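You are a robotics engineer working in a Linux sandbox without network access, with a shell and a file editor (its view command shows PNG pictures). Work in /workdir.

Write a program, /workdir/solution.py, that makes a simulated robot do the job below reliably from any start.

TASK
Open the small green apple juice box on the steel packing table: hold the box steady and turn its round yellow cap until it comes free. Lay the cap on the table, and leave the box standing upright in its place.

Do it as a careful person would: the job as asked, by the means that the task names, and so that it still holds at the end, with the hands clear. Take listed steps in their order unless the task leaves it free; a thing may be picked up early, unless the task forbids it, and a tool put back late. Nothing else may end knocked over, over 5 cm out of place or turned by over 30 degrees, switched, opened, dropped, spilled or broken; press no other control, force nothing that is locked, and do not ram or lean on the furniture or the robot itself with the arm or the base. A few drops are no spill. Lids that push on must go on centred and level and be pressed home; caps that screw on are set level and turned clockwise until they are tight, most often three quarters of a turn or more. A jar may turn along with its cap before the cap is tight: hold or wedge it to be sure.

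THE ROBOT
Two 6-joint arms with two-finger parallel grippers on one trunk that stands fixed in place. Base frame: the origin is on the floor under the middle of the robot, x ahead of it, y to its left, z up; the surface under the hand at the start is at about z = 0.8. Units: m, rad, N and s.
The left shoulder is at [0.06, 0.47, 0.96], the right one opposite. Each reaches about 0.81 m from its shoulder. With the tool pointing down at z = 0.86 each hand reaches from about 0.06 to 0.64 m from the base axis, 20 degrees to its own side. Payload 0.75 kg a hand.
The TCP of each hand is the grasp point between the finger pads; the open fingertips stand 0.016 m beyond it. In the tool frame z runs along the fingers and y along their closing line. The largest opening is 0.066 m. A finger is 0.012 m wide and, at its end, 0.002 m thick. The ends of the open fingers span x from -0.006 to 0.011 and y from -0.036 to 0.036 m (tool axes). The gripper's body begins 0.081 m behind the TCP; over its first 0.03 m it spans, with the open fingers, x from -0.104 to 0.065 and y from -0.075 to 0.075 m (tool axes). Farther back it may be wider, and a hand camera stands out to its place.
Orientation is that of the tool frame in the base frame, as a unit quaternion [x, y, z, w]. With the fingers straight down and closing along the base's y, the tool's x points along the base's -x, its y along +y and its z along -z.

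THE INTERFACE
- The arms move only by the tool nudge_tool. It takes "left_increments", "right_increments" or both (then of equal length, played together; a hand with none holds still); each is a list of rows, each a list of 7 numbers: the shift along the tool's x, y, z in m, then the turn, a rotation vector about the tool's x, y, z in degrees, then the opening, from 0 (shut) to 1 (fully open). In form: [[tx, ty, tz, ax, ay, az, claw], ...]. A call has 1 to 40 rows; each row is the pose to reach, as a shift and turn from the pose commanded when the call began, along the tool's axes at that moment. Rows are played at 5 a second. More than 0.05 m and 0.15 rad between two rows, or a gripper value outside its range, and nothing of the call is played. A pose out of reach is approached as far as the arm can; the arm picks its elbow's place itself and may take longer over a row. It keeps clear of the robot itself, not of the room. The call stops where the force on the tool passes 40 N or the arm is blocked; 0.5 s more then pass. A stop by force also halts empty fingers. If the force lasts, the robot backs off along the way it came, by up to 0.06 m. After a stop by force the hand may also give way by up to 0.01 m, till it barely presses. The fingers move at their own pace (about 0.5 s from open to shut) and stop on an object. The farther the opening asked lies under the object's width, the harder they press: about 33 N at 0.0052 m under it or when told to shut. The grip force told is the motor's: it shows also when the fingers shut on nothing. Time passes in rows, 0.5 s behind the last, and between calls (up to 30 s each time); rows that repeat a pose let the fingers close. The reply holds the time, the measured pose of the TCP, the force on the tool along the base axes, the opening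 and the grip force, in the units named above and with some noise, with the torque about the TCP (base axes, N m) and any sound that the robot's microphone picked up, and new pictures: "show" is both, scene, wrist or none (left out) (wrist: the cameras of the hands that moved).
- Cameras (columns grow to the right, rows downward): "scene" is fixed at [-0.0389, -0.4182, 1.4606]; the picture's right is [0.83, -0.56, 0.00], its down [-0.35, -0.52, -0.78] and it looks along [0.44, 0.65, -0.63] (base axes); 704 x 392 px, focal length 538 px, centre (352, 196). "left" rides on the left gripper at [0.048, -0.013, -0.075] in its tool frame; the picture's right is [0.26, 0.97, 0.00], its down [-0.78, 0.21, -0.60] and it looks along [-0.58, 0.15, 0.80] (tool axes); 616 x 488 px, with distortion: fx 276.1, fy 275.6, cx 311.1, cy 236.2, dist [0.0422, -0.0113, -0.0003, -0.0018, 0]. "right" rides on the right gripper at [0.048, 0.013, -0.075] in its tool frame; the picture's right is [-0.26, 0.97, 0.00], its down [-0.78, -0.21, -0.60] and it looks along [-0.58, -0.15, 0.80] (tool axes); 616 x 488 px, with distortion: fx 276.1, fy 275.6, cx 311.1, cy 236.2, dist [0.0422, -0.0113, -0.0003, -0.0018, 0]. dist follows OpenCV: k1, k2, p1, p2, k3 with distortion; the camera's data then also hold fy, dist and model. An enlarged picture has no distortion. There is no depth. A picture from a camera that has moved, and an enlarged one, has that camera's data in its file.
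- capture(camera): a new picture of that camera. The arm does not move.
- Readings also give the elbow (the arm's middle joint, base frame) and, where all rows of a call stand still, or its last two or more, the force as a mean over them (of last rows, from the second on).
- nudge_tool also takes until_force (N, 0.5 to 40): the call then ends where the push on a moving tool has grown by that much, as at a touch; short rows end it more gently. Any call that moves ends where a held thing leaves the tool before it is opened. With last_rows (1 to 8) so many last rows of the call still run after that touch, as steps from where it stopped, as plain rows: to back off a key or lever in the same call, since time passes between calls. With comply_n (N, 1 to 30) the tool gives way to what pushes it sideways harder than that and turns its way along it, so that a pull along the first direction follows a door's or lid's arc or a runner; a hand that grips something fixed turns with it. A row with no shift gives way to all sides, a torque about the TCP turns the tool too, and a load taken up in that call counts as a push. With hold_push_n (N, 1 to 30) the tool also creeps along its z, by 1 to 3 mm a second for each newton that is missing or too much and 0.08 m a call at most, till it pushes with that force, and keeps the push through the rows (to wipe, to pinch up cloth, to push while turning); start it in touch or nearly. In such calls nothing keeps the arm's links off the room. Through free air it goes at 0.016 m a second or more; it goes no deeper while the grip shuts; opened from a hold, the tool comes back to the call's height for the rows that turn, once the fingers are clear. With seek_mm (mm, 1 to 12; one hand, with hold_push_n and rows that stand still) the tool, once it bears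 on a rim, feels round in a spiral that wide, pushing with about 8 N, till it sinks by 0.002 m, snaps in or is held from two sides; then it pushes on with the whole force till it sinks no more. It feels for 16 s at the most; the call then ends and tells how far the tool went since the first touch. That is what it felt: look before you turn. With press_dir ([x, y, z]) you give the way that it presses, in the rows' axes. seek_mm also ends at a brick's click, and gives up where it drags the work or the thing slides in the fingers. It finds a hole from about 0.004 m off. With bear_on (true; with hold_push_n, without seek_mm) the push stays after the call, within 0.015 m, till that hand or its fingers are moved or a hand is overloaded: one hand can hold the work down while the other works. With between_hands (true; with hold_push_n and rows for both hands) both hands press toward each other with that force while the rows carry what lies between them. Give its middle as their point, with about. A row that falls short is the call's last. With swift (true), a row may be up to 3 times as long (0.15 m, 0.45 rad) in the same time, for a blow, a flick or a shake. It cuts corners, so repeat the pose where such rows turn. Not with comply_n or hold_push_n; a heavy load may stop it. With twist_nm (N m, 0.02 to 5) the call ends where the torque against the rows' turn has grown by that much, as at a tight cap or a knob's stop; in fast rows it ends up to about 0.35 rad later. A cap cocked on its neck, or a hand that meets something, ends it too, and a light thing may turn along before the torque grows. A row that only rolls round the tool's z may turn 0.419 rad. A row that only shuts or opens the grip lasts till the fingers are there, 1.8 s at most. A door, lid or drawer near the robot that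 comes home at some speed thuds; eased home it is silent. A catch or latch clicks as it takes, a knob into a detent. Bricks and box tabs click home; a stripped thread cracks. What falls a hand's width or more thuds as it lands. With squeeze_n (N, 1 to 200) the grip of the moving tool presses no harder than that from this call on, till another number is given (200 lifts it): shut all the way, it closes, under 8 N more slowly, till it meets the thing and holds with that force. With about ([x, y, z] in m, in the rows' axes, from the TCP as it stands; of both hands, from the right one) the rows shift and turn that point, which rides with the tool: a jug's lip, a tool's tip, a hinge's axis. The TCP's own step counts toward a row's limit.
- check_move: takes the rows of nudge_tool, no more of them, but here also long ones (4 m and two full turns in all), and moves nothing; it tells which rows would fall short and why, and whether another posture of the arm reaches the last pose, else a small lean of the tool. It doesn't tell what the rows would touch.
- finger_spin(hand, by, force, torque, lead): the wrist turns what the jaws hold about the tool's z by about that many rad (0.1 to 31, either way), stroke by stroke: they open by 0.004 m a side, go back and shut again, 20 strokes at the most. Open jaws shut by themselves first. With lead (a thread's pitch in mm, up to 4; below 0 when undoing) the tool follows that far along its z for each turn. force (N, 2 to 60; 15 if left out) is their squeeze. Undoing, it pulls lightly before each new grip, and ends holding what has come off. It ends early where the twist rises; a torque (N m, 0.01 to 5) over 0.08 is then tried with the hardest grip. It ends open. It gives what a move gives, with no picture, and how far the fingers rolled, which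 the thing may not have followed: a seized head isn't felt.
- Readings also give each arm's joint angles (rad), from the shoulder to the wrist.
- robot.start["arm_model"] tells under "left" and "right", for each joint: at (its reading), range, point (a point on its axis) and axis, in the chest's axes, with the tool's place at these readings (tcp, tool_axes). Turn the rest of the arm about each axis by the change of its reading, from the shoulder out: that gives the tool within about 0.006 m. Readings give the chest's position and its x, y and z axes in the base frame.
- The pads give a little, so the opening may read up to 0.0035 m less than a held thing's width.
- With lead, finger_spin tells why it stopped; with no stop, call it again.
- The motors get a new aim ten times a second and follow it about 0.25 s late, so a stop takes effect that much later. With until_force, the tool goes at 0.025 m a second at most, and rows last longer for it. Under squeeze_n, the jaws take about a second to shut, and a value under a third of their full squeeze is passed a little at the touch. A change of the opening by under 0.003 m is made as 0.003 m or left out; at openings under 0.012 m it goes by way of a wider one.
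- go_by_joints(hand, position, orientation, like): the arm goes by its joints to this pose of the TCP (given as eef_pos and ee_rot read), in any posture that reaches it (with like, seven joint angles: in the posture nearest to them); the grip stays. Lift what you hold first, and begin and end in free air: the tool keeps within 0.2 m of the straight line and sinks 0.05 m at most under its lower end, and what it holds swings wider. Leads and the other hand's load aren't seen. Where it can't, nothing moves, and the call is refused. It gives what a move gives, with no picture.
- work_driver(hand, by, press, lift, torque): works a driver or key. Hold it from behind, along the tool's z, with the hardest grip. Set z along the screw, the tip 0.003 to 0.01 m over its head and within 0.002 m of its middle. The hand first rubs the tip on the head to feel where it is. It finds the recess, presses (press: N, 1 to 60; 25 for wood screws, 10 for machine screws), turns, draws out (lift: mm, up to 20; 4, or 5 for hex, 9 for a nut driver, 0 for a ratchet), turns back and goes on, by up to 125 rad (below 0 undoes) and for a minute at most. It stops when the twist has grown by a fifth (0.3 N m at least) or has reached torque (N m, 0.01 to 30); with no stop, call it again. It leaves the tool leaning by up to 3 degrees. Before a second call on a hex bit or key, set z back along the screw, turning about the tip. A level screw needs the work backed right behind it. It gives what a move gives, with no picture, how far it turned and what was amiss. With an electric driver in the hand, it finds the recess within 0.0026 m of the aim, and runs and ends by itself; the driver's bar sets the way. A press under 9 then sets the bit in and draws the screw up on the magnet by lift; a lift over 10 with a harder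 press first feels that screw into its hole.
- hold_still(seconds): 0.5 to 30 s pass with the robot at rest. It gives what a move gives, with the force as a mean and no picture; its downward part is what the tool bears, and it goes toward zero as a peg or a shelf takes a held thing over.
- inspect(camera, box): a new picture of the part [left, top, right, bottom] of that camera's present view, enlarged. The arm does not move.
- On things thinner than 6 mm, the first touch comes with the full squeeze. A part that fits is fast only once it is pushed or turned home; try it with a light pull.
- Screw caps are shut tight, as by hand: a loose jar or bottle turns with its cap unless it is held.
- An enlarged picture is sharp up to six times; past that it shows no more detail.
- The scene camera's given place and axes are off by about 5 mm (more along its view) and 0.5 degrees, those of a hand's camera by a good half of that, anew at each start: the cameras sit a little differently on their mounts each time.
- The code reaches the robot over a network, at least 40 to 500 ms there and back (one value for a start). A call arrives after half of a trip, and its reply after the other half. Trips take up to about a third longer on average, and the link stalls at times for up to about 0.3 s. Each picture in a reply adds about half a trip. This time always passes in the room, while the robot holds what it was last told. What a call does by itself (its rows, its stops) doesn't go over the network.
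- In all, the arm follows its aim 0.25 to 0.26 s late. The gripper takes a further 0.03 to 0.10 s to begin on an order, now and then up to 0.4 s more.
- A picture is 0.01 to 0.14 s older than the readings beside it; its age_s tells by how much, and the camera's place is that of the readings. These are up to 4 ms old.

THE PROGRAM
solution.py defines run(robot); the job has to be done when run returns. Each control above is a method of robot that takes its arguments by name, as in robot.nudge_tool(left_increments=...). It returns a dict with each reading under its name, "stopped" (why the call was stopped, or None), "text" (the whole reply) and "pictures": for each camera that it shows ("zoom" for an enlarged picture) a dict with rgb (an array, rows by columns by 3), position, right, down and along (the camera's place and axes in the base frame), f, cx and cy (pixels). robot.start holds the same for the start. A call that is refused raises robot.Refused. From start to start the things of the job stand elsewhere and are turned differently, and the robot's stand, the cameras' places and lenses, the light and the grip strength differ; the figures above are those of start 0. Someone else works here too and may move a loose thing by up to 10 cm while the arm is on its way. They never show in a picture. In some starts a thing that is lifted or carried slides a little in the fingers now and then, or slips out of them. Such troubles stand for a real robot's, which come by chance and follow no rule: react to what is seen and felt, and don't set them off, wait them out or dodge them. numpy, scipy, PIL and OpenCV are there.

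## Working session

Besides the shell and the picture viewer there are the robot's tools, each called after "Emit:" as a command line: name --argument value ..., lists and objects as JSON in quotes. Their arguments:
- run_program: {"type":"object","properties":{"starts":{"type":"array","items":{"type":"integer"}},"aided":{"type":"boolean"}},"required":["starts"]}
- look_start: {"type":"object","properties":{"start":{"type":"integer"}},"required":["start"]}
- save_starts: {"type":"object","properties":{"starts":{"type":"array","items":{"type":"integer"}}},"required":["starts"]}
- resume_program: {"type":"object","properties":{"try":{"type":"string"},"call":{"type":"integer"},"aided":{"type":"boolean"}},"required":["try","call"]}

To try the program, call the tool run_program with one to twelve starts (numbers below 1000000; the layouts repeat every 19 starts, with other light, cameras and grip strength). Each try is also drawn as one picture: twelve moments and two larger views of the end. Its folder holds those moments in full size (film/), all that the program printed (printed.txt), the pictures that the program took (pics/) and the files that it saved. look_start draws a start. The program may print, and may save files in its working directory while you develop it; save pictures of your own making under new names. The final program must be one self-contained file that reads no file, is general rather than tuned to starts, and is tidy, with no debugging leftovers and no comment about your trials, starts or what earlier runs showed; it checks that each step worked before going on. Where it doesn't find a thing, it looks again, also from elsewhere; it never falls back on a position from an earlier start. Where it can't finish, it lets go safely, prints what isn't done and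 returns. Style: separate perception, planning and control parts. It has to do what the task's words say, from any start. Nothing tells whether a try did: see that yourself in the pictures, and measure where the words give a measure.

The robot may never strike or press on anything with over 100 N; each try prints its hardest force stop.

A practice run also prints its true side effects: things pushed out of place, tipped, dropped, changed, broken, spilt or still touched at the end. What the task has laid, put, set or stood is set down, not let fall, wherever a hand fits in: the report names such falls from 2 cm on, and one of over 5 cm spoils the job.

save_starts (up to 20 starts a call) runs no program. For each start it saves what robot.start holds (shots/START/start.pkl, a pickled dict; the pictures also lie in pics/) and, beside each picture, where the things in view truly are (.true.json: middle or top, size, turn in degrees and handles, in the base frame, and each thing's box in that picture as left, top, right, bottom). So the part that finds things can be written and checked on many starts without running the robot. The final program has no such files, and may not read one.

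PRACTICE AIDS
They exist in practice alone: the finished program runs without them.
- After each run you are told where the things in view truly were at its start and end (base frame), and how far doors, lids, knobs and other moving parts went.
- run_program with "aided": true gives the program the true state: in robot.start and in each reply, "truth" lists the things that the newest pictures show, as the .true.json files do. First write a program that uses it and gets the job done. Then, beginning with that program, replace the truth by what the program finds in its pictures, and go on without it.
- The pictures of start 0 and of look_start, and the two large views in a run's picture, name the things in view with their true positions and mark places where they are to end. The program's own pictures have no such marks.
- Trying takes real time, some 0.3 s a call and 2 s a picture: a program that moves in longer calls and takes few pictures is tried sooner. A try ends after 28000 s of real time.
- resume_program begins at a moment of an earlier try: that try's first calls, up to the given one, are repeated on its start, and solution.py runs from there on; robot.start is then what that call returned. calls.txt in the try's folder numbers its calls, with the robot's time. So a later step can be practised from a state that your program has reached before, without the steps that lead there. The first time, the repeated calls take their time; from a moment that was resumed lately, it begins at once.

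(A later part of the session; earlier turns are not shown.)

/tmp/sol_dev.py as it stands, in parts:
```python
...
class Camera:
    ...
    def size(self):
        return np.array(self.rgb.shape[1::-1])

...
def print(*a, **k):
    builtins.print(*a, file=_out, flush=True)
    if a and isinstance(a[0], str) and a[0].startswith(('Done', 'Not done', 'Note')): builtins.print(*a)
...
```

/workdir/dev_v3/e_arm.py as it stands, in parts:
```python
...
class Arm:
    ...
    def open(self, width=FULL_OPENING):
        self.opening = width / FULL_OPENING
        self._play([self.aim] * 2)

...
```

View /workdir/runs/038_start600001/film.png

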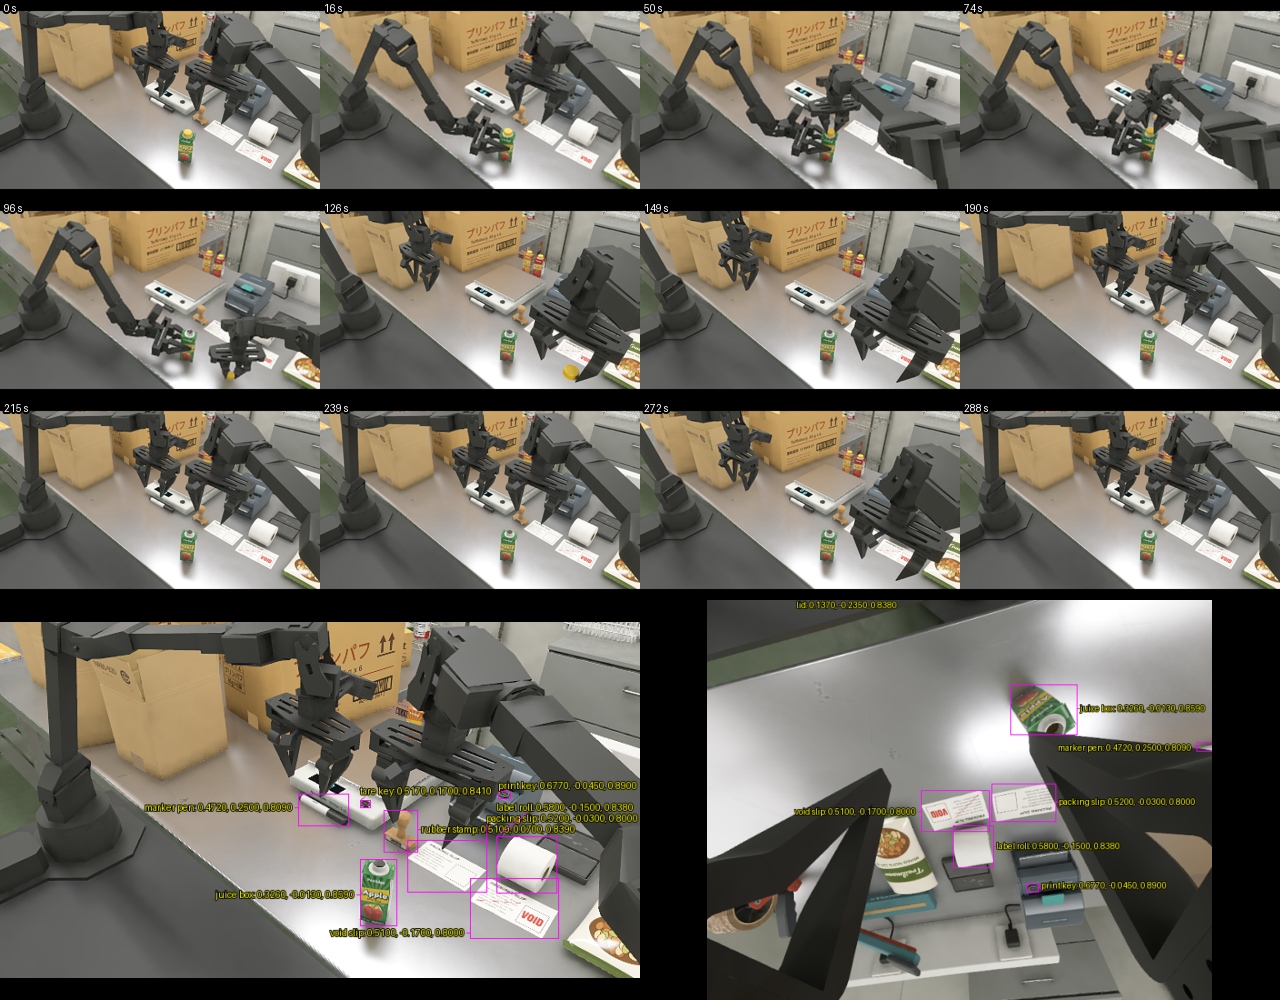

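```bash
cd /workdir; ls runs/038_start600001/film runs/038_start600001/pics | head -80; sed -n 78,108p runs/038_start600001/calls.txt | cut -c1-200
```

```text
runs/038_start600001/film:
00_0s.png
01_16s.png
02_50s.png
03_74s.png
04_96s.png
05_126s.png
06_149s.png
07_190s.png
08_215s.png
09_239s.png
10_272s.png
11_288s.png

runs/038_start600001/pics:
000_left.json
000_left.png
000_right.json
000_right.png
000_scene.json
000_scene.png
001_scene.json
001_scene.png
002_zoom.json
002_zoom.png
004_scene.json
004_scene.png
005_zoom.json
005_zoom.png
007_left.json
007_left.png
009_left.json
009_left.png
012_left.json
012_left.png
018_right.json
018_right.png
022_right.json
022_right.png
024_right.json
024_right.png
025_zoom.json
025_zoom.png
027_right.json
027_right.png
028_zoom.json
028_zoom.png
044_right.json
044_right.png
045_zoom.json
045_zoom.png
059_right.json
059_right.png
060_zoom.json
060_zoom.png
080_right.json
080_right.png
081_zoom.json
081_zoom.png
098_zoom.json
098_zoom.png
113_scene.json
113_scene.png
114_zoom.json
114_zoom.png
115_scene.json
115_scene.png
116_left.json
116_left.png
117_right.json
117_right.png
120_scene.json
120_scene.png
121_left.json
121_left.png
122_right.json
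122_right.png
125_scene.json
125_scene.png
126_left.json
78 98.2 s nudge_tool
79 99.1 s nudge_tool
80 100.0 s nudge_tool
81 100.9 s nudge_tool
82 101.0 s inspect
83 102.4 s nudge_tool
84 104.6 s nudge_tool
85 106.7 s nudge_tool
86 108.0 s nudge_tool
87 108.9 s nudge_tool
88 110.2 s nudge_tool
89 111.9 s nudge_tool
90 113.3 s nudge_tool
91 115.1 s nudge_tool
92 116.4 s nudge_tool
93 119.7 s go_by_joints
94 119.9 s capture
95 120.5 s inspect
96 121.2 s capture
97 121.5 s capture
98 121.8 s capture
99 124.0 s nudge_tool
100 126.1 s nudge_tool
101 126.2 s capture
102 126.5 s capture
103 126.8 s capture
104 129.1 s nudge_tool
105 131.2 s nudge_tool
106 131.4 s capture
107 131.7 s capture
108 132.0 s capture
```

```bash
cd /workdir; python3 - <<'E'
from PIL import Image
d='runs/038_start600001/'
ims=[Image.open(d+p).convert('RGB') for p in ['pics/098_zoom.png','pics/117_right.png','pics/122_right.png','film/05_126s.png']]
print([i.size for i in ims])
W=sum(i.size[0] for i in ims[:2]);
s=Image.new('RGB',(1400,1000))
s.paste(ims[0].resize((640,int(640*ims[0].size[1]/ims[0].size[0]))),(0,0)); s.paste(ims[1],(700,0)); s.paste(ims[2],(0,510)); s.paste(ims[3].resize((700,int(700*ims[3].size[1]/ims[3].size[0]))),(700,510))
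s.save('/tmp/v.png')
E
cat dev/e_arm.py
```

```text
[(616, 488), (616, 488), (616, 488), (640, 400)]
# ----------------------------------------------------------------------------------------------
# Control
# ----------------------------------------------------------------------------------------------


class Link:
    """Sends orders to the robot and keeps its latest readings."""

    def __init__(self, robot):
        self.robot, self.readings = robot, robot.start

    def order(self, control, **arguments):
        self.readings = getattr(self.robot, control)(**arguments)
        return self.readings


class Arm:
    """One arm. Its joints stick short of their aim, so the commanded pose is kept apart from the read one."""

    SHOULDER = 1
    FRICTION_LAG = np.array([0.0035, 0.017, 0.0, 0.007, 0.005, 0.006, 0.004])
    USUAL_SAG = np.array([0.0, -0.015, 0.0, -0.003, 0.0, 0.0, 0.0])

    def __init__(self, link, side):
        self.link, self.side = link, side
        self.kinematics = Kinematics(link.readings, side)
        self.rest = self.aim = self.pose
        self.opening = 1.0
        self.sag = self.USUAL_SAG

    def _reading(self, name):
        return np.array(self.link.readings[f"{self.side}_{name}"])

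    @property
    def pose(self):
        return Pose(self._reading("eef_pos"), Rotation.from_quat(self._reading("ee_rot")).as_matrix())

    @property
    def angles(self):
        return self._reading("joint angles")

    @property
    def width(self):
        return float(self._reading("gripper_width"))

    @property
    def height(self):
        return self.pose.position[2]

    @property
    def upward_force(self):
        return self._reading("wrist_force")[2]

    def _play(self, path, **options):
        """Play poses as rows; False if the call was stopped or fell short."""
        local = [self.aim.sees(pose) for pose in path]
        rows = [np.r_[pose.position, np.degrees(turn_of(pose.axes)), self.opening].tolist() for pose in local]
        reply = self.link.order("nudge_tool", **{f"{self.side}_increments": rows}, **options)
        done = not reply["stopped"] and "out of reach" not in reply["text"]
        self.aim = path[-1] if done else self.pose
        return done

    def command(self, aim, step=0.025):
        """Move the commanded pose along a straight line; False if that ended early."""
        first, twist = self.aim, self.aim.twist_to(aim)
        count = int(max(np.linalg.norm(twist[:3]) / step, np.linalg.norm(twist[3:]) / 0.13)) + 1
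        path = [first.moved(twist * k / count) for k in range(1, count + 1)]
        return all(self._play(path[k : k + 40]) for k in range(0, count, 40))

    def _joint_change(self, pose):
        """How far each joint has to turn from the read pose to another one, or None."""
        now, then = (self.kinematics.inverse(end, self.angles) for end in (self.pose, pose))
        return None if now is None or then is None else then - now

    def _aim_for(self, target):
        """The command that should bring the read pose to the target, given the friction in each joint."""
        wanted, lag = self._joint_change(target), self._joint_change(self.aim)
        if wanted is None or lag is None:
            return target
        jacobian = self.kinematics.forward(self.angles + wanted)[1]
        stand_in = self._sparing_shoulder(jacobian, wanted[self.SHOULDER])
        way = np.sign(wanted + stand_in)
        lead = self.sag + way * np.clip(way * (lag - self.sag), self.FRICTION_LAG, 1.3 * self.FRICTION_LAG)
        return target.moved(jacobian @ (stand_in + np.where(np.abs(wanted + stand_in) > 0.0015, lead, lag)))

    def _sparing_shoulder(self, jacobian, wanted):
        """The shoulder sticks most, so for a small turn the other joints stand in and the tool leans a little."""
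        others = jacobian * np.array([1, 1, 1, 0.02, 0.02, 0.02])[:, None]
        missing = others[:, self.SHOULDER] * wanted
        others[:, self.SHOULDER] = 0
        change = np.linalg.pinv(others, rcond=1e-3) @ missing
        change[self.SHOULDER] = -wanted
        return change if np.linalg.norm(jacobian[3:] @ change) < 0.022 else np.zeros(7)

    def _learn_sag(self, before):
        """A joint that has just moved lags by its friction; what lag remains is its sag under the arm's weight."""
        moved, lag = self.angles - before, self._joint_change(self.aim)
        if lag is not None:
            sag = np.clip(lag - np.sign(moved) * self.FRICTION_LAG, self.USUAL_SAG - 0.015, self.USUAL_SAG + 0.015)
            self.sag = self.sag + np.where(np.abs(moved) > 0.008, 0.7, 0.0) * (sag - self.sag)

    def reach(self, target, tolerance=0.025, step=0.025):
        """Go to a pose, correcting until the read position is within the tolerance; False if it stays well off."""
        stops = 0
        for _ in range(5):
            before = self.angles
            if self.command(self._aim_for(target), step):
                self._learn_sag(before)
            else:
                stops += 1
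            if self.is_at(target, tolerance) or stops == 3:
                break
        return self.is_at(target, 2.5 * tolerance)

    def is_at(self, target, tolerance):
        error = self.pose.twist_to(target)
        return np.linalg.norm(error[:3]) < tolerance and np.linalg.norm(error[3:]) < 0.025 + 8 * tolerance

    def relax(self, shift=(0.0, 0.0, 0.0)):
        """Just carry the arm's weight where it is; a shift makes it press that way."""
        jacobian = self.kinematics.forward(self.angles)[1]
        return self.command(self.pose.moved(jacobian @ self.sag).shifted(shift))

    def travel(self, target, tolerance=0.025):
        """Go straight to a pose that points down, rolling the way round for which the wrist has room."""
        angles = self.kinematics.from_above(target.shifted(-0.04 * level(self.kinematics.outward(target.position))))
        if angles is not None and abs(angles[6] - self.angles[6]) > 2.0:
            halfway = self.kinematics.forward((self.angles + angles) / 2)[0]
            self.command(Pose((self.aim.position + target.position) / 2, halfway.axes))
        return self.reach(target, tolerance)

    def rise_to(self, height):
        return self.height > height - 0.015 or self.reach(self.pose.shifted((height - self.height) * UP))

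    def touch_down(self):
        """Sink in small steps until the hand bears on something; False if it never does or loses what it holds."""
        free, width, stalled = self.upward_force, self.width, 0
        for _ in range(50):
            height = self.height
            self.command(self.aim.shifted(-0.004 * UP))
            stalled = stalled + 1 if height - self.height < 0.0015 else 0
            if self.width < width - 0.005:
                return False
            if stalled and self.upward_force > max(free, 6) + 6 or stalled > 3:
                self.relax()
                return True
        return False

    def roll(self, angle):
        """Turn the wrist anticlockwise as seen from behind the hand, and tell how far it went."""
        first, done = self.pose, 0.0
        for _ in range(4):
            self.relax(-0.002 * UP)
            through = self.command(self.aim.moved(np.r_[0, 0, 0, (done - angle) * self.aim.axes[:, 2]]))
            done = -turn_of(first.sees(self.pose).axes)[2]
            if through:
                break
        return done

    def swing_to(self, target, angles):
        """Go by the joints, which may change the arm's posture; where the robot finds no way, ask from higher up."""
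        goal = {
            "position": target.position.tolist(),
            "orientation": Rotation.from_matrix(target.axes).as_quat().tolist(),
            "like": angles.tolist(),
        }
        for _ in range(3):
            try:
                stopped = self.link.order("go_by_joints", hand=self.side, **goal)["stopped"]
            except self.link.robot.Refused:
                print("refused")  # DBG
                self.rise_to(self.height + 0.025)
            else:
                self.aim = self.pose if stopped else target
                return not stopped
        return False

    def go_home(self):
        """Rise over the box's height and return to the pose in which the arm began."""
        if self.is_at(self.rest, 0.03):
            return True
        if self.pose.axes[2, 2] < -0.6:
            self.rise_to(TABLE_Z + OVER_BOX + FINGERTIP)
            return self.travel(self.rest)
        self.rise_to(TABLE_Z + SWING_HEIGHT)
        return self.swing_to(self.rest, self.kinematics.angles)

    def open(self, width=FULL_OPENING):
        self.opening = width / FULL_OPENING
        self._play([self.aim] * 2)

    def grip(self, force):
        """Shut the fingers with a limited force and tell the width they hold."""
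        self.opening = 0.0
        self._play([self.aim] * 3, squeeze_n=force)
        return self.width
```

View /tmp/v.png

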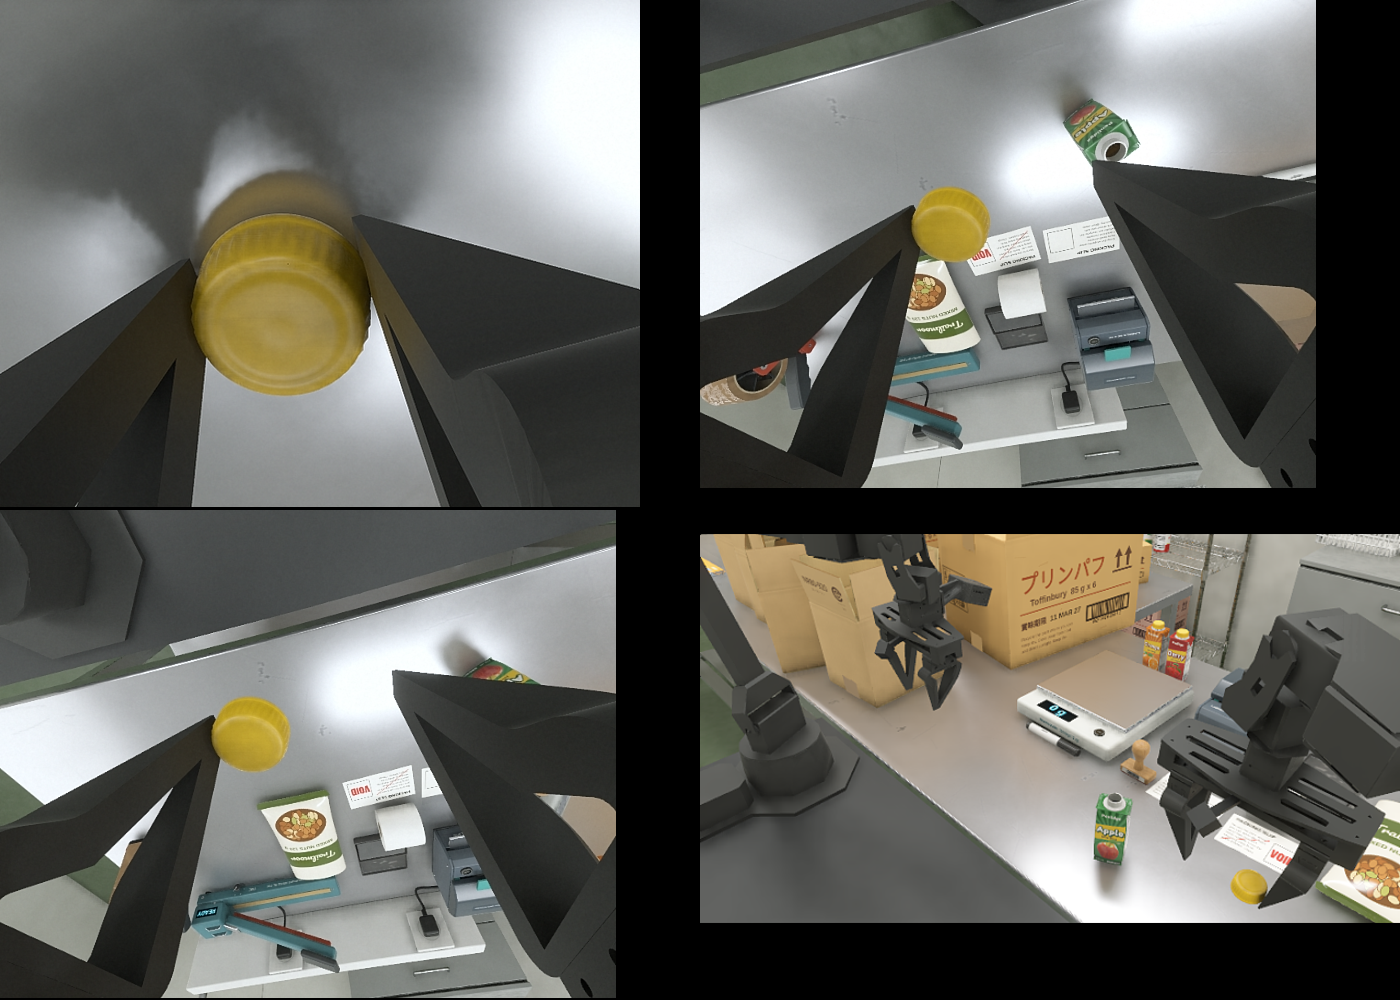

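```bash
cd /workdir; cat dev/a_head.py dev/c_eyes.py
```

```text
"""Open the green apple juice box.

One hand holds the box by its sides while the other unscrews the cap from above and lays it on the
table. The arms' readings are only roughly true, so each hand steers by what its own camera sees.
"""

from contextlib import suppress
from dataclasses import dataclass, replace

import cv2
import numpy as np
from scipy.ndimage import map_coordinates
from scipy.spatial.transform import Rotation

SIDES = ("left", "right")
UP = np.array([0.0, 0.0, 1.0])
TABLE_Z = 0.80

FULL_OPENING = 0.066
FINGERTIP = 0.016

BOX_HALF = np.array([0.024, 0.019])
BOX_HEIGHT = 0.1053
CAP_RADIUS = 0.0136
CAP_BOTTOM = 0.110
CAP_TOP = 0.121
CAP_MIDDLE = (CAP_BOTTOM + CAP_TOP) / 2


class Unfinished(Exception):
    """A step could not be done."""


def unit(vector):
    return vector / np.linalg.norm(vector)


def turn(rotation_vector):
    return Rotation.from_rotvec(rotation_vector).as_matrix()


def turn_of(matrix):
    return Rotation.from_matrix(matrix).as_rotvec()


def wrapped(angle, period=2 * np.pi):
    return (angle + period / 2) % period - period / 2


def bearing(vector):
    return np.arctan2(vector[1], vector[0])


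def level(angle):
    """The horizontal unit vector with this bearing."""
    return np.array([np.cos(angle), np.sin(angle), 0.0])


@dataclass(frozen=True)
class Pose:
    """A position, and axes as the columns of a matrix, in the base frame."""

    position: np.ndarray
    axes: np.ndarray

    @property
    def yaw(self):
        return bearing(self.axes[:, 0])

    def at(self, local):
        return self.position + np.asarray(local) @ self.axes.T

    def local(self, point):
        return (np.asarray(point) - self.position) @ self.axes

    def shifted(self, shift):
        return Pose(self.position + shift, self.axes)

    def moved(self, twist, pivot=(0.0, 0.0, 0.0)):
        """Shifted by twist[:3] and turned by twist[3:] about a point given in its own axes."""
        axes = turn(twist[3:]) @ self.axes
        return Pose(self.at(pivot) + twist[:3] - axes @ pivot, axes)

    def twist_to(self, other):
        return np.r_[other.position - self.position, turn_of(other.axes @ self.axes.T)]

    def carries(self, inner):
        """The base-frame pose of something given in this pose's axes."""
        return Pose(self.at(inner.position), self.axes @ inner.axes)

    def sees(self, other):
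        """Another pose, expressed in this pose's axes."""
        return Pose(self.local(other.position), self.axes.T @ other.axes)


def upright(position, yaw=0.0):
    return Pose(np.asarray(position, float), turn(yaw * UP))


class Eyes:
    """Takes pictures and finds things in them. A hand's camera gives places as that hand reads them."""

    ON_TABLE = np.array([1, 1, 1e-4, 1e-3, 1e-3, 1])
    NEAR_TABLE = np.array([1, 1, 0.01, 0.03, 0.03, 1])
    PURE, PALE = 0.7, 0.35  # Pure yellow leaves out the cap's reflection in the steel; pale takes in glare.

    def __init__(self, robot, arms):
        self.robot, self.arms = robot, arms
        self.mounts = {}
        for side, arm in arms.items():
            camera = Camera.of(robot.start["pictures"][side])
            self.mounts[side] = mount_error(replace(camera, pose=arm.pose.sees(camera.pose)), arm.width)
            print("mount", side, self.mounts[side] * 1e3)  # DBG

    def _camera(self, name, picture):
        camera = Camera.of(picture)
        if name == "scene":
            return camera
        tool, width = self.arms[name].pose, self.arms[name].width
        fingers = tuple(tool.at(solid) for solid in finger_solids(width))
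        return replace(camera, pose=camera.pose.shifted(tool.axes @ self.mounts[name]), blockers=fingers)

    def view(self, name):
        return self._camera(name, self.robot.capture(camera=name)["pictures"][name])

    def close_view(self, name, view, point, radius):
        """An enlarged picture round a point, or the plain view where that would gain nothing."""
        middle = view.project(point)
        half = radius * view.focal[0] / max(view.pose.local(point)[2], 1e-3)
        low, high = np.maximum(middle - half, 0), np.minimum(middle + half, view.size)
        if np.min(high - low) < 12 or half > view.size[1] / 2:
            return view
        reply = self.robot.inspect(camera=name, box=[int(edge) for edge in (*low, *high)])
        return self._camera(name, reply["pictures"]["zoom"])

    def _fit_anew(self, camera, model, place, spread):
        box = upright(place)
        for margin in (0.6, 0.25):
            guesses = [upright(box.position, yaw) for yaw in np.radians(np.arange(0, 180, 15))]
            guess = best_placement(camera, model, guesses, margin)
            middle = camera.at_height(camera.project(guess.at(BOX_MIDDLE)), TABLE_Z + BOX_MIDDLE[2])
            box = guess if middle is None else Pose(middle - BOX_MIDDLE, guess.axes)
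        return fit_box(camera, model, box, box, spread)

    def search(self, name, models=(CAPPED_BOX,)):
        """Look for the box anywhere in a camera's view."""
        view = self.view(name)
        spread = self.ON_TABLE if name == "scene" else self.NEAR_TABLE

        def best_of(camera, places):
            found = [self._fit_anew(camera, model, place, spread) for place in places for model in models]
            return max(found, key=lambda sighting: sighting.match, default=None)

        best = best_of(view, box_candidates(view))
        if best is not None:
            best = best_of(self.close_view(name, view, best.pose.at(BOX_MIDDLE), 0.11), [best.pose.position])
        if best is not None: report("search %s capped %s" % (name, best.capped), best, CAPPED_BOX if best.capped else OPEN_BOX)  # DBG
        return best if best is not None and best.good else None

    def track(self, name, expected, slack):
        """Look for the box within slack of where it is expected."""
        view = self.view(name)
        ray = unit(expected.at(BOX_MIDDLE) - view.pose.position)
        guesses = [expected.shifted(depth * slack * ray) for depth in (0, -0.5, 0.5, -1, 1)]
        guess = best_placement(view, CAPPED_BOX, guesses, 0.2 + slack / 0.07)
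        sighting = fit_box(view, CAPPED_BOX, guess, expected, np.r_[[slack] * 3, 0.03, 0.03, 0.015])
        report("track " + name, sighting, CAPPED_BOX, expected)  # DBG
        return sighting if sighting.good else None

    def study_top(self, name, expected, model, hidden=()):
        """Fit the box's top precisely, in an enlarged picture from above."""
        view = self.close_view(name, self.view(name), expected.at(BOX_HEIGHT * UP), 0.055)
        view = replace(view, blockers=(*view.blockers, *hidden))
        guess = best_placement(view, model, [expected], 0.4)
        sighting = fit_box(view, model, guess, expected, np.array([0.02, 0.02, 0.02, 0.04, 0.04, 0.2]))
        report("top " + name, sighting, model, expected)  # DBG
        return sighting if sighting.good else None

    def find_cap(self, name, near, radius):
        """Where the cap lies flat on the table within a radius of a place, or None."""
        view = self.view(name)
        patches = [cap.place for cap in loose_caps(view, self.PALE) if np.linalg.norm(cap.place - near) < radius]
        snap("cap " + name, view.rgb); print("patches", name, [p * 1e3 for p in patches], "near", near * 1e3)  # DBG
        for patch in sorted(patches, key=lambda patch: np.linalg.norm(patch - near))[:4]:
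            close = self.close_view(name, view, patch, 0.045)
            for cap in loose_caps(close, self.PURE) + loose_caps(close, self.PALE):
                snap("cap %.2f %.3f" % (cap.size, cap.misfit), close.rgb); print("cap", cap.place * 1e3, "size %.2f misfit %.3f" % (cap.size, cap.misfit))  # DBG
                if cap.good and np.linalg.norm(cap.place - patch) < 0.02:
                    return cap.place
        return None
```

```bash
cd /workdir; for d in runs/038_* runs/032_*; do echo $d; grep -n "squeeze_n" $d/debug.txt | tail -3 | sed -e 's/p\[.*\] w/ w/' | cut -c1-100; grep -A3 "laid at" $d/debug.txt | grep -E "TRUTH" | head -2 | sed -e 's/.*lid/lid/'; done
```

```text
runs/038_start600001
67:   #53 t66.5 nudge r n3 {'squeeze_n': 35}  w26.1 g33 q6 -0.03 
87:   #63 t80.2 nudge r n3 {'squeeze_n': 35}  w25.7 g33 q6 -2.11 
98:   #69 t85.7 nudge r n3 {'squeeze_n': 10}  w26.1 g10 q6 -2.11 
lid [0.348, -0.16, 0.809] yaw 172.0 tilt 5
lid [0.354, -0.165, 0.809] yaw 172.0 tilt 5
runs/038_start600002
69:   #54 t72.2 nudge r n3 {'squeeze_n': 35}  w26.1 g33 q6 0.05 
82:   #61 t83.7 nudge r n3 {'squeeze_n': 35}  w25.7 g33 q6 -2.04 
94:   #67 t90.3 nudge r n3 {'squeeze_n': 10}  w26.1 g11 q6 -2.03 
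lid [0.353, -0.163, 0.805] yaw 77.0 tilt 0
runs/038_start600003
61:   #50 t56.0 nudge l n3 {'squeeze_n': 35}  w26.0 g33 q6 -2.03 
75:   #58 t66.3 nudge l n3 {'squeeze_n': 35}  w26.0 g33 q6 0.06 
87:   #64 t71.0 nudge l n3 {'squeeze_n': 10}  w26.5 g12 q6 0.07 
lid [0.352, 0.222, 0.805] yaw -14.0 tilt 0
runs/038_start600004
64:   #55 t72.4 nudge l n3 {'squeeze_n': 35}  w26.0 g33 q6 -2.81 
76:   #62 t83.0 nudge l n3 {'squeeze_n': 35}  w26.2 g33 q6 -0.72 
88:   #68 t88.9 nudge l n3 {'squeeze_n': 10}  w26.5 g11 q6 -0.72 
lid [0.391, 0.216, 0.805] yaw -99.0 tilt 0
runs/038_start600005
58:   #51 t61.2 nudge l n3 {'squeeze_n': 35}  w25.8 g33 q6 -2.77 
67:   #57 t70.0 nudge l n3 {'squeeze_n': 35}  w25.8 g33 q6 -0.68 
80:   #63 t75.6 nudge l n3 {'squeeze_n': 10}  w26.4 g11 q6 -0.69 
lid [0.348, 0.265, 0.805] yaw -110.0 tilt 0
runs/038_start600006
55:   #45 t52.9 nudge l n3 {'squeeze_n': 35}  w26.1 g33 q6 -1.94 
69:   #52 t62.4 nudge l n3 {'squeeze_n': 35}  w25.8 g33 q6 0.15 
82:   #58 t67.2 nudge l n3 {'squeeze_n': 10}  w26.4 g11 q6 0.14 
lid [0.348, 0.205, 0.805] yaw -84.0 tilt 0
runs/038_start600007
60:   #49 t74.7 nudge l n3 {'squeeze_n': 35}  w26.2 g33 q6 -1.53 
69:   #55 t85.3 nudge l n3 {'squeeze_n': 35}  w25.8 g33 q6 0.56 
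82:   #61 t92.9 nudge l n3 {'squeeze_n': 10}  w26.2 g12 q6 0.56 
lid [0.352, 0.271, 0.805] yaw 92.0 tilt 0
runs/038_start600008
62:   #49 t55.1 nudge r n3 {'squeeze_n': 35}  w26.2 g33 q6 -0.66 
74:   #55 t64.3 nudge r n3 {'squeeze_n': 35}  w25.9 g33 q6 -2.75 
86:   #61 t69.5 nudge r n3 {'squeeze_n': 10}  w26.4 g12 q6 -2.75 
lid [0.348, -0.331, 0.805] yaw 141.0 tilt 0
runs/038_start600009
64:   #52 t61.4 nudge l n3 {'squeeze_n': 35}  w26.3 g33 q6 -1.71 
73:   #58 t70.7 nudge l n3 {'squeeze_n': 35}  w26.1 g33 q6 0.37 
87:   #64 t76.4 nudge l n3 {'squeeze_n': 10}  w26.7 g11 q6 0.36 
lid [0.354, 0.201, 0.805] yaw 79.0 tilt 0
runs/038_start600010
67:   #54 t58.9 nudge r n3 {'squeeze_n': 35}  w26.0 g33 q6 0.05 
79:   #62 t69.1 nudge r n3 {'squeeze_n': 35}  w26.0 g33 q6 -2.03 
91:   #68 t73.9 nudge r n3 {'squeeze_n': 10}  w26.4 g10 q6 -2.03 
lid [0.355, -0.21, 0.805] yaw -35.0 tilt 0
runs/038_start600011
62:   #50 t56.2 nudge l n3 {'squeeze_n': 35}  w26.1 g32 q6 -2.54 
74:   #58 t66.6 nudge l n3 {'squeeze_n': 35}  w26.1 g33 q6 -0.45 
87:   #64 t71.3 nudge l n3 {'squeeze_n': 10}  w26.5 g11 q6 -0.44 
lid [0.35, 0.243, 0.805] yaw 4.0 tilt 0
runs/038_start600067
59:   #45 t68.7 nudge r n3 {'squeeze_n': 35}  w26.4 g33 q6 0.01 
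73:   #52 t81.0 nudge r n3 {'squeeze_n': 35}  w25.6 g33 q6 -2.08 
87:   #58 t88.7 nudge r n3 {'squeeze_n': 10}  w26.4 g12 q6 -2.07 
lid [0.348, -0.197, 0.805] yaw -18.0 tilt 0
runs/032_start1
62:   #49 t55.1 nudge r n3 {'squeeze_n': 35}  w26.1 g33 q6 0.06 
73:   #55 t64.0 nudge r n3 {'squeeze_n': 35}  w25.6 g33 q6 -2.04 
85:   #61 t69.2 nudge r n3 {'squeeze_n': 10}  w26.1 g12 q6 -2.02 
lid [0.353, -0.174, 0.809] yaw 73.0 tilt 6
lid [0.352, -0.175, 0.805] yaw 73.0 tilt 0
runs/032_start13
65:   #50 t63.1 nudge r n3 {'squeeze_n': 35}  w26.0 g33 q6 -0.43 
79:   #58 t74.8 nudge r n3 {'squeeze_n': 35}  w25.8 g33 q6 -2.52 
92:   #64 t81.0 nudge r n3 {'squeeze_n': 10}  w26.0 g11 q6 -2.52 
lid [0.354, -0.255, 0.805] yaw 58.0 tilt 0
runs/032_start2
83:   #68 t71.1 nudge l n3 {'squeeze_n': 35}  w26.2 g31 q6 -2.00 
94:   #74 t80.2 nudge l n3 {'squeeze_n': 35}  w25.6 g31 q6 0.10 
108:   #80 t85.2 nudge l n3 {'squeeze_n': 10}  w26.0 g10 q6 0.11 
lid [0.352, 0.229, 0.805] yaw -15.0 tilt 0
runs/032_start5013
63:   #48 t69.4 nudge r n3 {'squeeze_n': 35}  w26.2 g32 q6 0.51 
75:   #54 t80.0 nudge r n3 {'squeeze_n': 35}  w25.9 g32 q6 -1.55 
88:   #60 t87.3 nudge r n3 {'squeeze_n': 10}  w26.2 g11 q6 -1.57 
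lid [0.389, -0.282, 0.805] yaw 50.0 tilt 0
```

```bash
cd /workdir; cat dev/d_plan.py; cat dev/dbg.py; cat dev/build.py
```

```text
# ----------------------------------------------------------------------------------------------
# Planning
# ----------------------------------------------------------------------------------------------

HOLD_HEIGHT = 0.070
HOLD_SHORT = 0.005
HOLD_TILT = np.radians(6)
LOOK_BACK = 0.15
SWING_HEIGHT = 0.19
NEAR_STRIP = np.array([0.31, 0.35, 0.39])  # Distances ahead at which the hands work with ease.

CAP_IN_HAND = np.array([0.001, 0.0, FINGERTIP - 0.0025])
DEEPER_GRIP = 0.006
HELD_CAP_HULL = np.vstack([ring(CAP_RADIUS + 0.003, z) for z in (-0.002, 0.021)])
OVER_BOX = CAP_MIDDLE + 0.035
STROKE = np.radians(120)
THREAD_TURN = np.radians(270)
THREAD_LIFT = 0.003

HAND_SPHERES = np.array(
    [
        [0.003, 0.02, -0.01, 0.02],
        [0.003, -0.02, -0.01, 0.02],
        [0.003, 0.03, -0.055, 0.03],
        [0.003, -0.03, -0.055, 0.03],
        [0.0, 0.05, -0.1, 0.028],
        [0.0, -0.05, -0.1, 0.028],
        [0.048, 0.0, -0.08, 0.025],
        [-0.08, 0.0, -0.115, 0.04],
        [0.0, 0.0, -0.14, 0.05],
        [0.0, 0.0, -0.21, 0.05],
    ]
)
BOX_SPHERES = np.array([[0.0, 0.0, z, 0.03] for z in (0.02, 0.05, 0.08, 0.095)])


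class Kinematics:
    """One arm's chain of joints."""

    def __init__(self, start, side):
        model = start["arm_model"][side]
        chest = Pose(np.array(start["chest position"]), np.array(start["chest axes"]).T)
        self.angles, self.limits = np.array(model["at"]), np.array(model["range"])
        self.points, self.axes = chest.at(model["point"]), np.array(model["axis"]) @ chest.axes.T
        self.tool = chest.carries(Pose(np.array(model["tcp"]), turn(turn_of(np.array(model["tool_axes"]).T))))
        self.shoulder = self.points[1]

    def forward(self, angles):
        """The tool's pose, and its twist for a turn of each joint."""
        link, points, axes = Pose(np.zeros(3), np.eye(3)), [], []
        for point, axis, angle in zip(self.points, self.axes, angles - self.angles):
            points.append(link.at(point))
            axes.append(link.axes @ axis)
            swing = cv2.Rodrigues(axis * angle)[0]
            link = link.carries(Pose(point - swing @ point, swing))
        tool = link.carries(self.tool)
        return tool, np.vstack([np.cross(axes, tool.position - points).T, np.transpose(axes)])

    def inverse(self, pose, seed):
        """The joint angles near the seed that reach a pose, or None."""
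        angles, weights = np.array(seed, float), np.array([1, 1, 1, 0.2, 0.2, 0.2])
        for _ in range(60):
            tool, jacobian = self.forward(angles)
            error, jacobian = tool.twist_to(pose) * weights, jacobian * weights[:, None]
            if np.linalg.norm(error) < 2e-4:
                return angles
            change = jacobian.T @ np.linalg.solve(jacobian @ jacobian.T + 1e-4 * np.eye(6), error)
            angles = np.clip(angles + change / max(1.0, np.abs(change).max() / 0.4), *self.limits.T)
        return None

    def from_the_side(self, pose):
        return self.inverse(pose, [self.angles[0], 0.5, 0, 2, 0, -0.7, 0])

    def from_above(self, pose):
        return self.inverse(pose, np.r_[self.angles[:6], 0.0])

    def outward(self, point):
        return bearing(point - self.shoulder)

    def distance(self, point):
        return np.hypot(*(point - self.shoulder)[:2])


def pointing(heading, tilt):
    """Tool axes with the fingers along a bearing, tilted down, and closing level."""
    along = np.cos(tilt) * level(heading) - np.sin(tilt) * UP
    under = -np.sin(tilt) * level(heading) - np.cos(tilt) * UP
    return np.column_stack([under, np.cross(along, under), along])


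def square_to(box, heading):
    """The heading nearest to the given one that is square to a face, in the box's axes."""
    return np.round((heading - box.yaw) / (np.pi / 2)) * np.pi / 2


def hold_pose(box, heading, back=0.0):
    """The holding hand on the box, or drawn back from there: higher, and tilted to keep the box in view."""
    square = square_to(box, heading)
    position = (HOLD_HEIGHT + 0.05 * back + 2.5 * back**2) * UP - (HOLD_SHORT + back) * level(square)
    return box.carries(Pose(position, pointing(square, HOLD_TILT + 1.5 * back)))


def cap_pose(ground, heading, height):
    """A hand that points down, placed for a cap whose middle is this high over a pose's origin."""
    axes = pointing(heading - ground.yaw, np.pi / 2)
    return ground.carries(Pose(height * UP - axes @ CAP_IN_HAND, axes))


def clearance(pose, spheres, other_pose, other_spheres):
    gaps = np.linalg.norm(pose.at(spheres[:, :3])[:, None] - other_pose.at(other_spheres[:, :3]), axis=2)
    return (gaps - spheres[:, 3:] - other_spheres[:, 3]).min()


@dataclass(frozen=True)
class Plan:
    """Who holds and who turns, the holder's heading, and its shift of a box that the turner cannot reach."""

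    holder: str
    turner: str
    heading: float
    shift: np.ndarray


def shift_into_reach(box, kinematics, spare):
    """The shortest shift toward an arm that lets its hand hover over the cap with reach to spare, or None."""
    outward = kinematics.outward(box.position)
    for length in np.arange(0, 0.13, 0.025):
        farthest = box.shifted((spare - length) * level(outward))
        if kinematics.from_above(cap_pose(farthest, outward, OVER_BOX)) is not None:
            return -length * level(outward)
    return None


def hold_plans(box, kinematics, spare):
    """Feasible plans, the best first: the nearer arm turns, the other comes from the near side, its wrist straight."""
    ranked = []
    for holder, turner in (SIDES, SIDES[::-1]):
        shift = shift_into_reach(box, kinematics[turner], spare)
        if shift is None:
            continue
        for heading in wrapped(box.yaw + np.arange(4) * np.pi / 2):
            aside = abs(wrapped(heading - 0.9 * kinematics[holder].outward(box.position)))
            look = hold_pose(box, heading, LOOK_BACK)
            poses = look, hold_pose(box, heading), hold_pose(box.shifted(shift), heading)
            if aside < 1.3 and all(kinematics[holder].from_the_side(pose) is not None for pose in poses):
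                overreach = max(0.0, look.position[0] - NEAR_STRIP[-1])
                cost = aside + 8 * kinematics[turner].distance(box.position) + 4 * overreach
                ranked.append((cost + 20 * np.linalg.norm(shift), Plan(holder, turner, heading, shift)))
    return [plan for _, plan in sorted(ranked, key=lambda item: item[0])]


def stroke_start(box, plan, kinematics):
    """The turning hand's heading as a stroke begins; half way through, its camera faces the holder."""
    outward = kinematics.outward(box.position)
    room = kinematics.limits[6, 1] - 0.25 - STROKE / 2
    return outward + np.clip(wrapped(plan.heading + np.pi - outward), -room, room) - STROKE / 2


def free_heading(place, obstacles, margin, kinematics):
    """A heading for a hand at a cap on the table that clears the (pose, spheres) obstacles, or None."""
    for aside in sorted(np.radians(np.arange(-165, 166, 15)), key=abs):
        heading = kinematics.outward(place) + aside
        low, high = (cap_pose(upright(place), heading, height) for height in (0.005, OVER_BOX))
        if all(clearance(low, HAND_SPHERES, *obstacle) > margin for obstacle in obstacles):
            if all(kinematics.from_above(pose) is not None for pose in (low, high)):
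                return heading
    return None


def cap_places(box, kinematics, view):
    """Places for the cap on an arm's side of the box; first those that look bare and are close by."""
    side, ranked = np.sign(kinematics.shoulder[1]), []
    for x in NEAR_STRIP:
        for aside in (0.14, 0.17, 0.21, 0.25):
            place = np.array([x, box.position[1] + side * aside, TABLE_Z])
            ranked.append((clutter(view, place) + 4 * aside + 4 * abs(x - NEAR_STRIP.mean()), place))
    return [place for _, place in sorted(ranked, key=lambda item: item[0])]
import pickle, time as _time
np.set_printoptions(precision=1, suppress=True, linewidth=220)
LOG = []
import builtins
_out = open('debug.txt', 'w')
def print(*a, **k):
    builtins.print(*a, file=_out, flush=True)
    if a and isinstance(a[0], str) and a[0].startswith(('Done', 'Not done', 'Note')): builtins.print(*a)
SHOTS = []
class Spy:
    def __init__(s, robot):
        s.r = robot; s.start = robot.start; s.Refused = robot.Refused; LOG.append(('start', {}, robot.start)); s.show_truth(robot.start)
    def show_truth(s, rep):
        t = [x for x in rep.get('truth', []) if x['name'] in ('juice box', 'lid') and x['centre'][0] < 0.8]
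        line = ' '.join('%s %s yaw %s tilt %s' % (x['name'], x['centre'], x.get('yaw'), x.get('tilt')) for x in t)
        if t and line != getattr(s, 'line', None): print('      TRUTH', line); s.line = line
    def __getattr__(s, name):
        def call(**kw):
            rep = getattr(s.r, name)(**kw); LOG.append((name, kw, rep))
            if 'left_eef_pos' in rep:
                h = kw.get('hand') or ('left' if 'left_increments' in kw else 'right')
                opts = {k: v for k, v in kw.items() if not k.endswith('increments') and k not in ('hand', 'position', 'orientation', 'like')}
                rows = kw.get(h + '_increments', [])
                extra = [l for l in rep['text'].split('\n') if 'joints allow' not in l and not l.startswith(('stops so far', 'time', 'left_', 'right_', 'chest', 'truth'))]
                print('   #%d t%.1f %s %s n%d %s p%s F%s M%s w%.1f g%.0f q6 %.2f %s' % (len(LOG) - 1, rep['time'], name[:5], h[0], len(rows), opts or '', np.array(rep[h + '_eef_pos']) * 1e3, np.array(rep[h + '_wrist_force']), rep[h + '_moment'], rep[h + '_gripper_width'] * 1e3, rep[h + '_grip_force'], rep[h + '_joint angles'][6], ' | '.join(extra)[:400]))
            s.show_truth(rep)
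            return rep
        return call
def snap(tag, im):
    im = cv2.resize(im, None, fx=260 / im.shape[0], fy=260 / im.shape[0], interpolation=cv2.INTER_AREA)[:, :400].copy()
    cv2.putText(im, '%d %s' % (len(LOG) - 1, tag), (2, 12), cv2.FONT_HERSHEY_SIMPLEX, 0.42, (255, 0, 255), 1); SHOTS.append(im)
def report(tag, s, model, expected=None):
    d = '' if expected is None else 'moved %s deg %s' % ((s.pose.at(BOX_MIDDLE) - expected.at(BOX_MIDDLE)) * 1e3, np.degrees(expected.twist_to(s.pose)[3:]))
    print('%s #%d: mid %s yaw %.1f lean %s match %.2f %s' % (tag, len(LOG) - 1, s.pose.at(BOX_MIDDLE) * 1e3, np.degrees(bearing(s.pose.axes[:, 0])), np.degrees(s.pose.axes[:2, 2]), s.match, d))
    w = s.window; im = w.rgb.copy(); r = w.drawn(model, s.pose, 2)
    im[w.visible < .5] //= 2
    im[cv2.morphologyEx(r, cv2.MORPH_GRADIENT, np.ones((2, 2))).max(2) > 0.4] = (255, 0, 255)
    snap('%s %.2f' % (tag, s.match), im)
def finish():
    pickle.dump(LOG, open('log.pkl', 'wb'))
    rows = [[]]
    for im in SHOTS:
        if sum(i.shape[1] for i in rows[-1]) + im.shape[1] > 1500: rows.append([])
        rows[-1].append(im[:260])
    if SHOTS:
        m = np.zeros((260 * len(rows), 1500, 3), np.uint8)
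        for k, r in enumerate(rows):
            x = np.hstack(r); m[260 * k:260 * k + x.shape[0], :x.shape[1]] = x
        cv2.imwrite('sheet.png', m[..., ::-1])
_run = run
def run(robot):
    try: _run(Spy(robot))
    finally: finish()
import sys,re
job=sys.argv[1] if len(sys.argv)>1 else 'f_job'
final=len(sys.argv)>2
parts=[open(f'/workdir/dev/{p}.py').read().strip('\n') for p in('a_head','b_see','c_eyes','d_plan','e_arm',job)]
text='\n\n\n'.join(parts)+'\n'
if final: text=''.join(l for l in text.splitlines(True) if '# DBG' not in l)
else: text+='\n\n'+open('/workdir/dev/dbg.py').read()
compile(text,'solution.py','exec')
open('/workdir/solution.py','w').write(text)
print(len(text.splitlines()),'lines')
```

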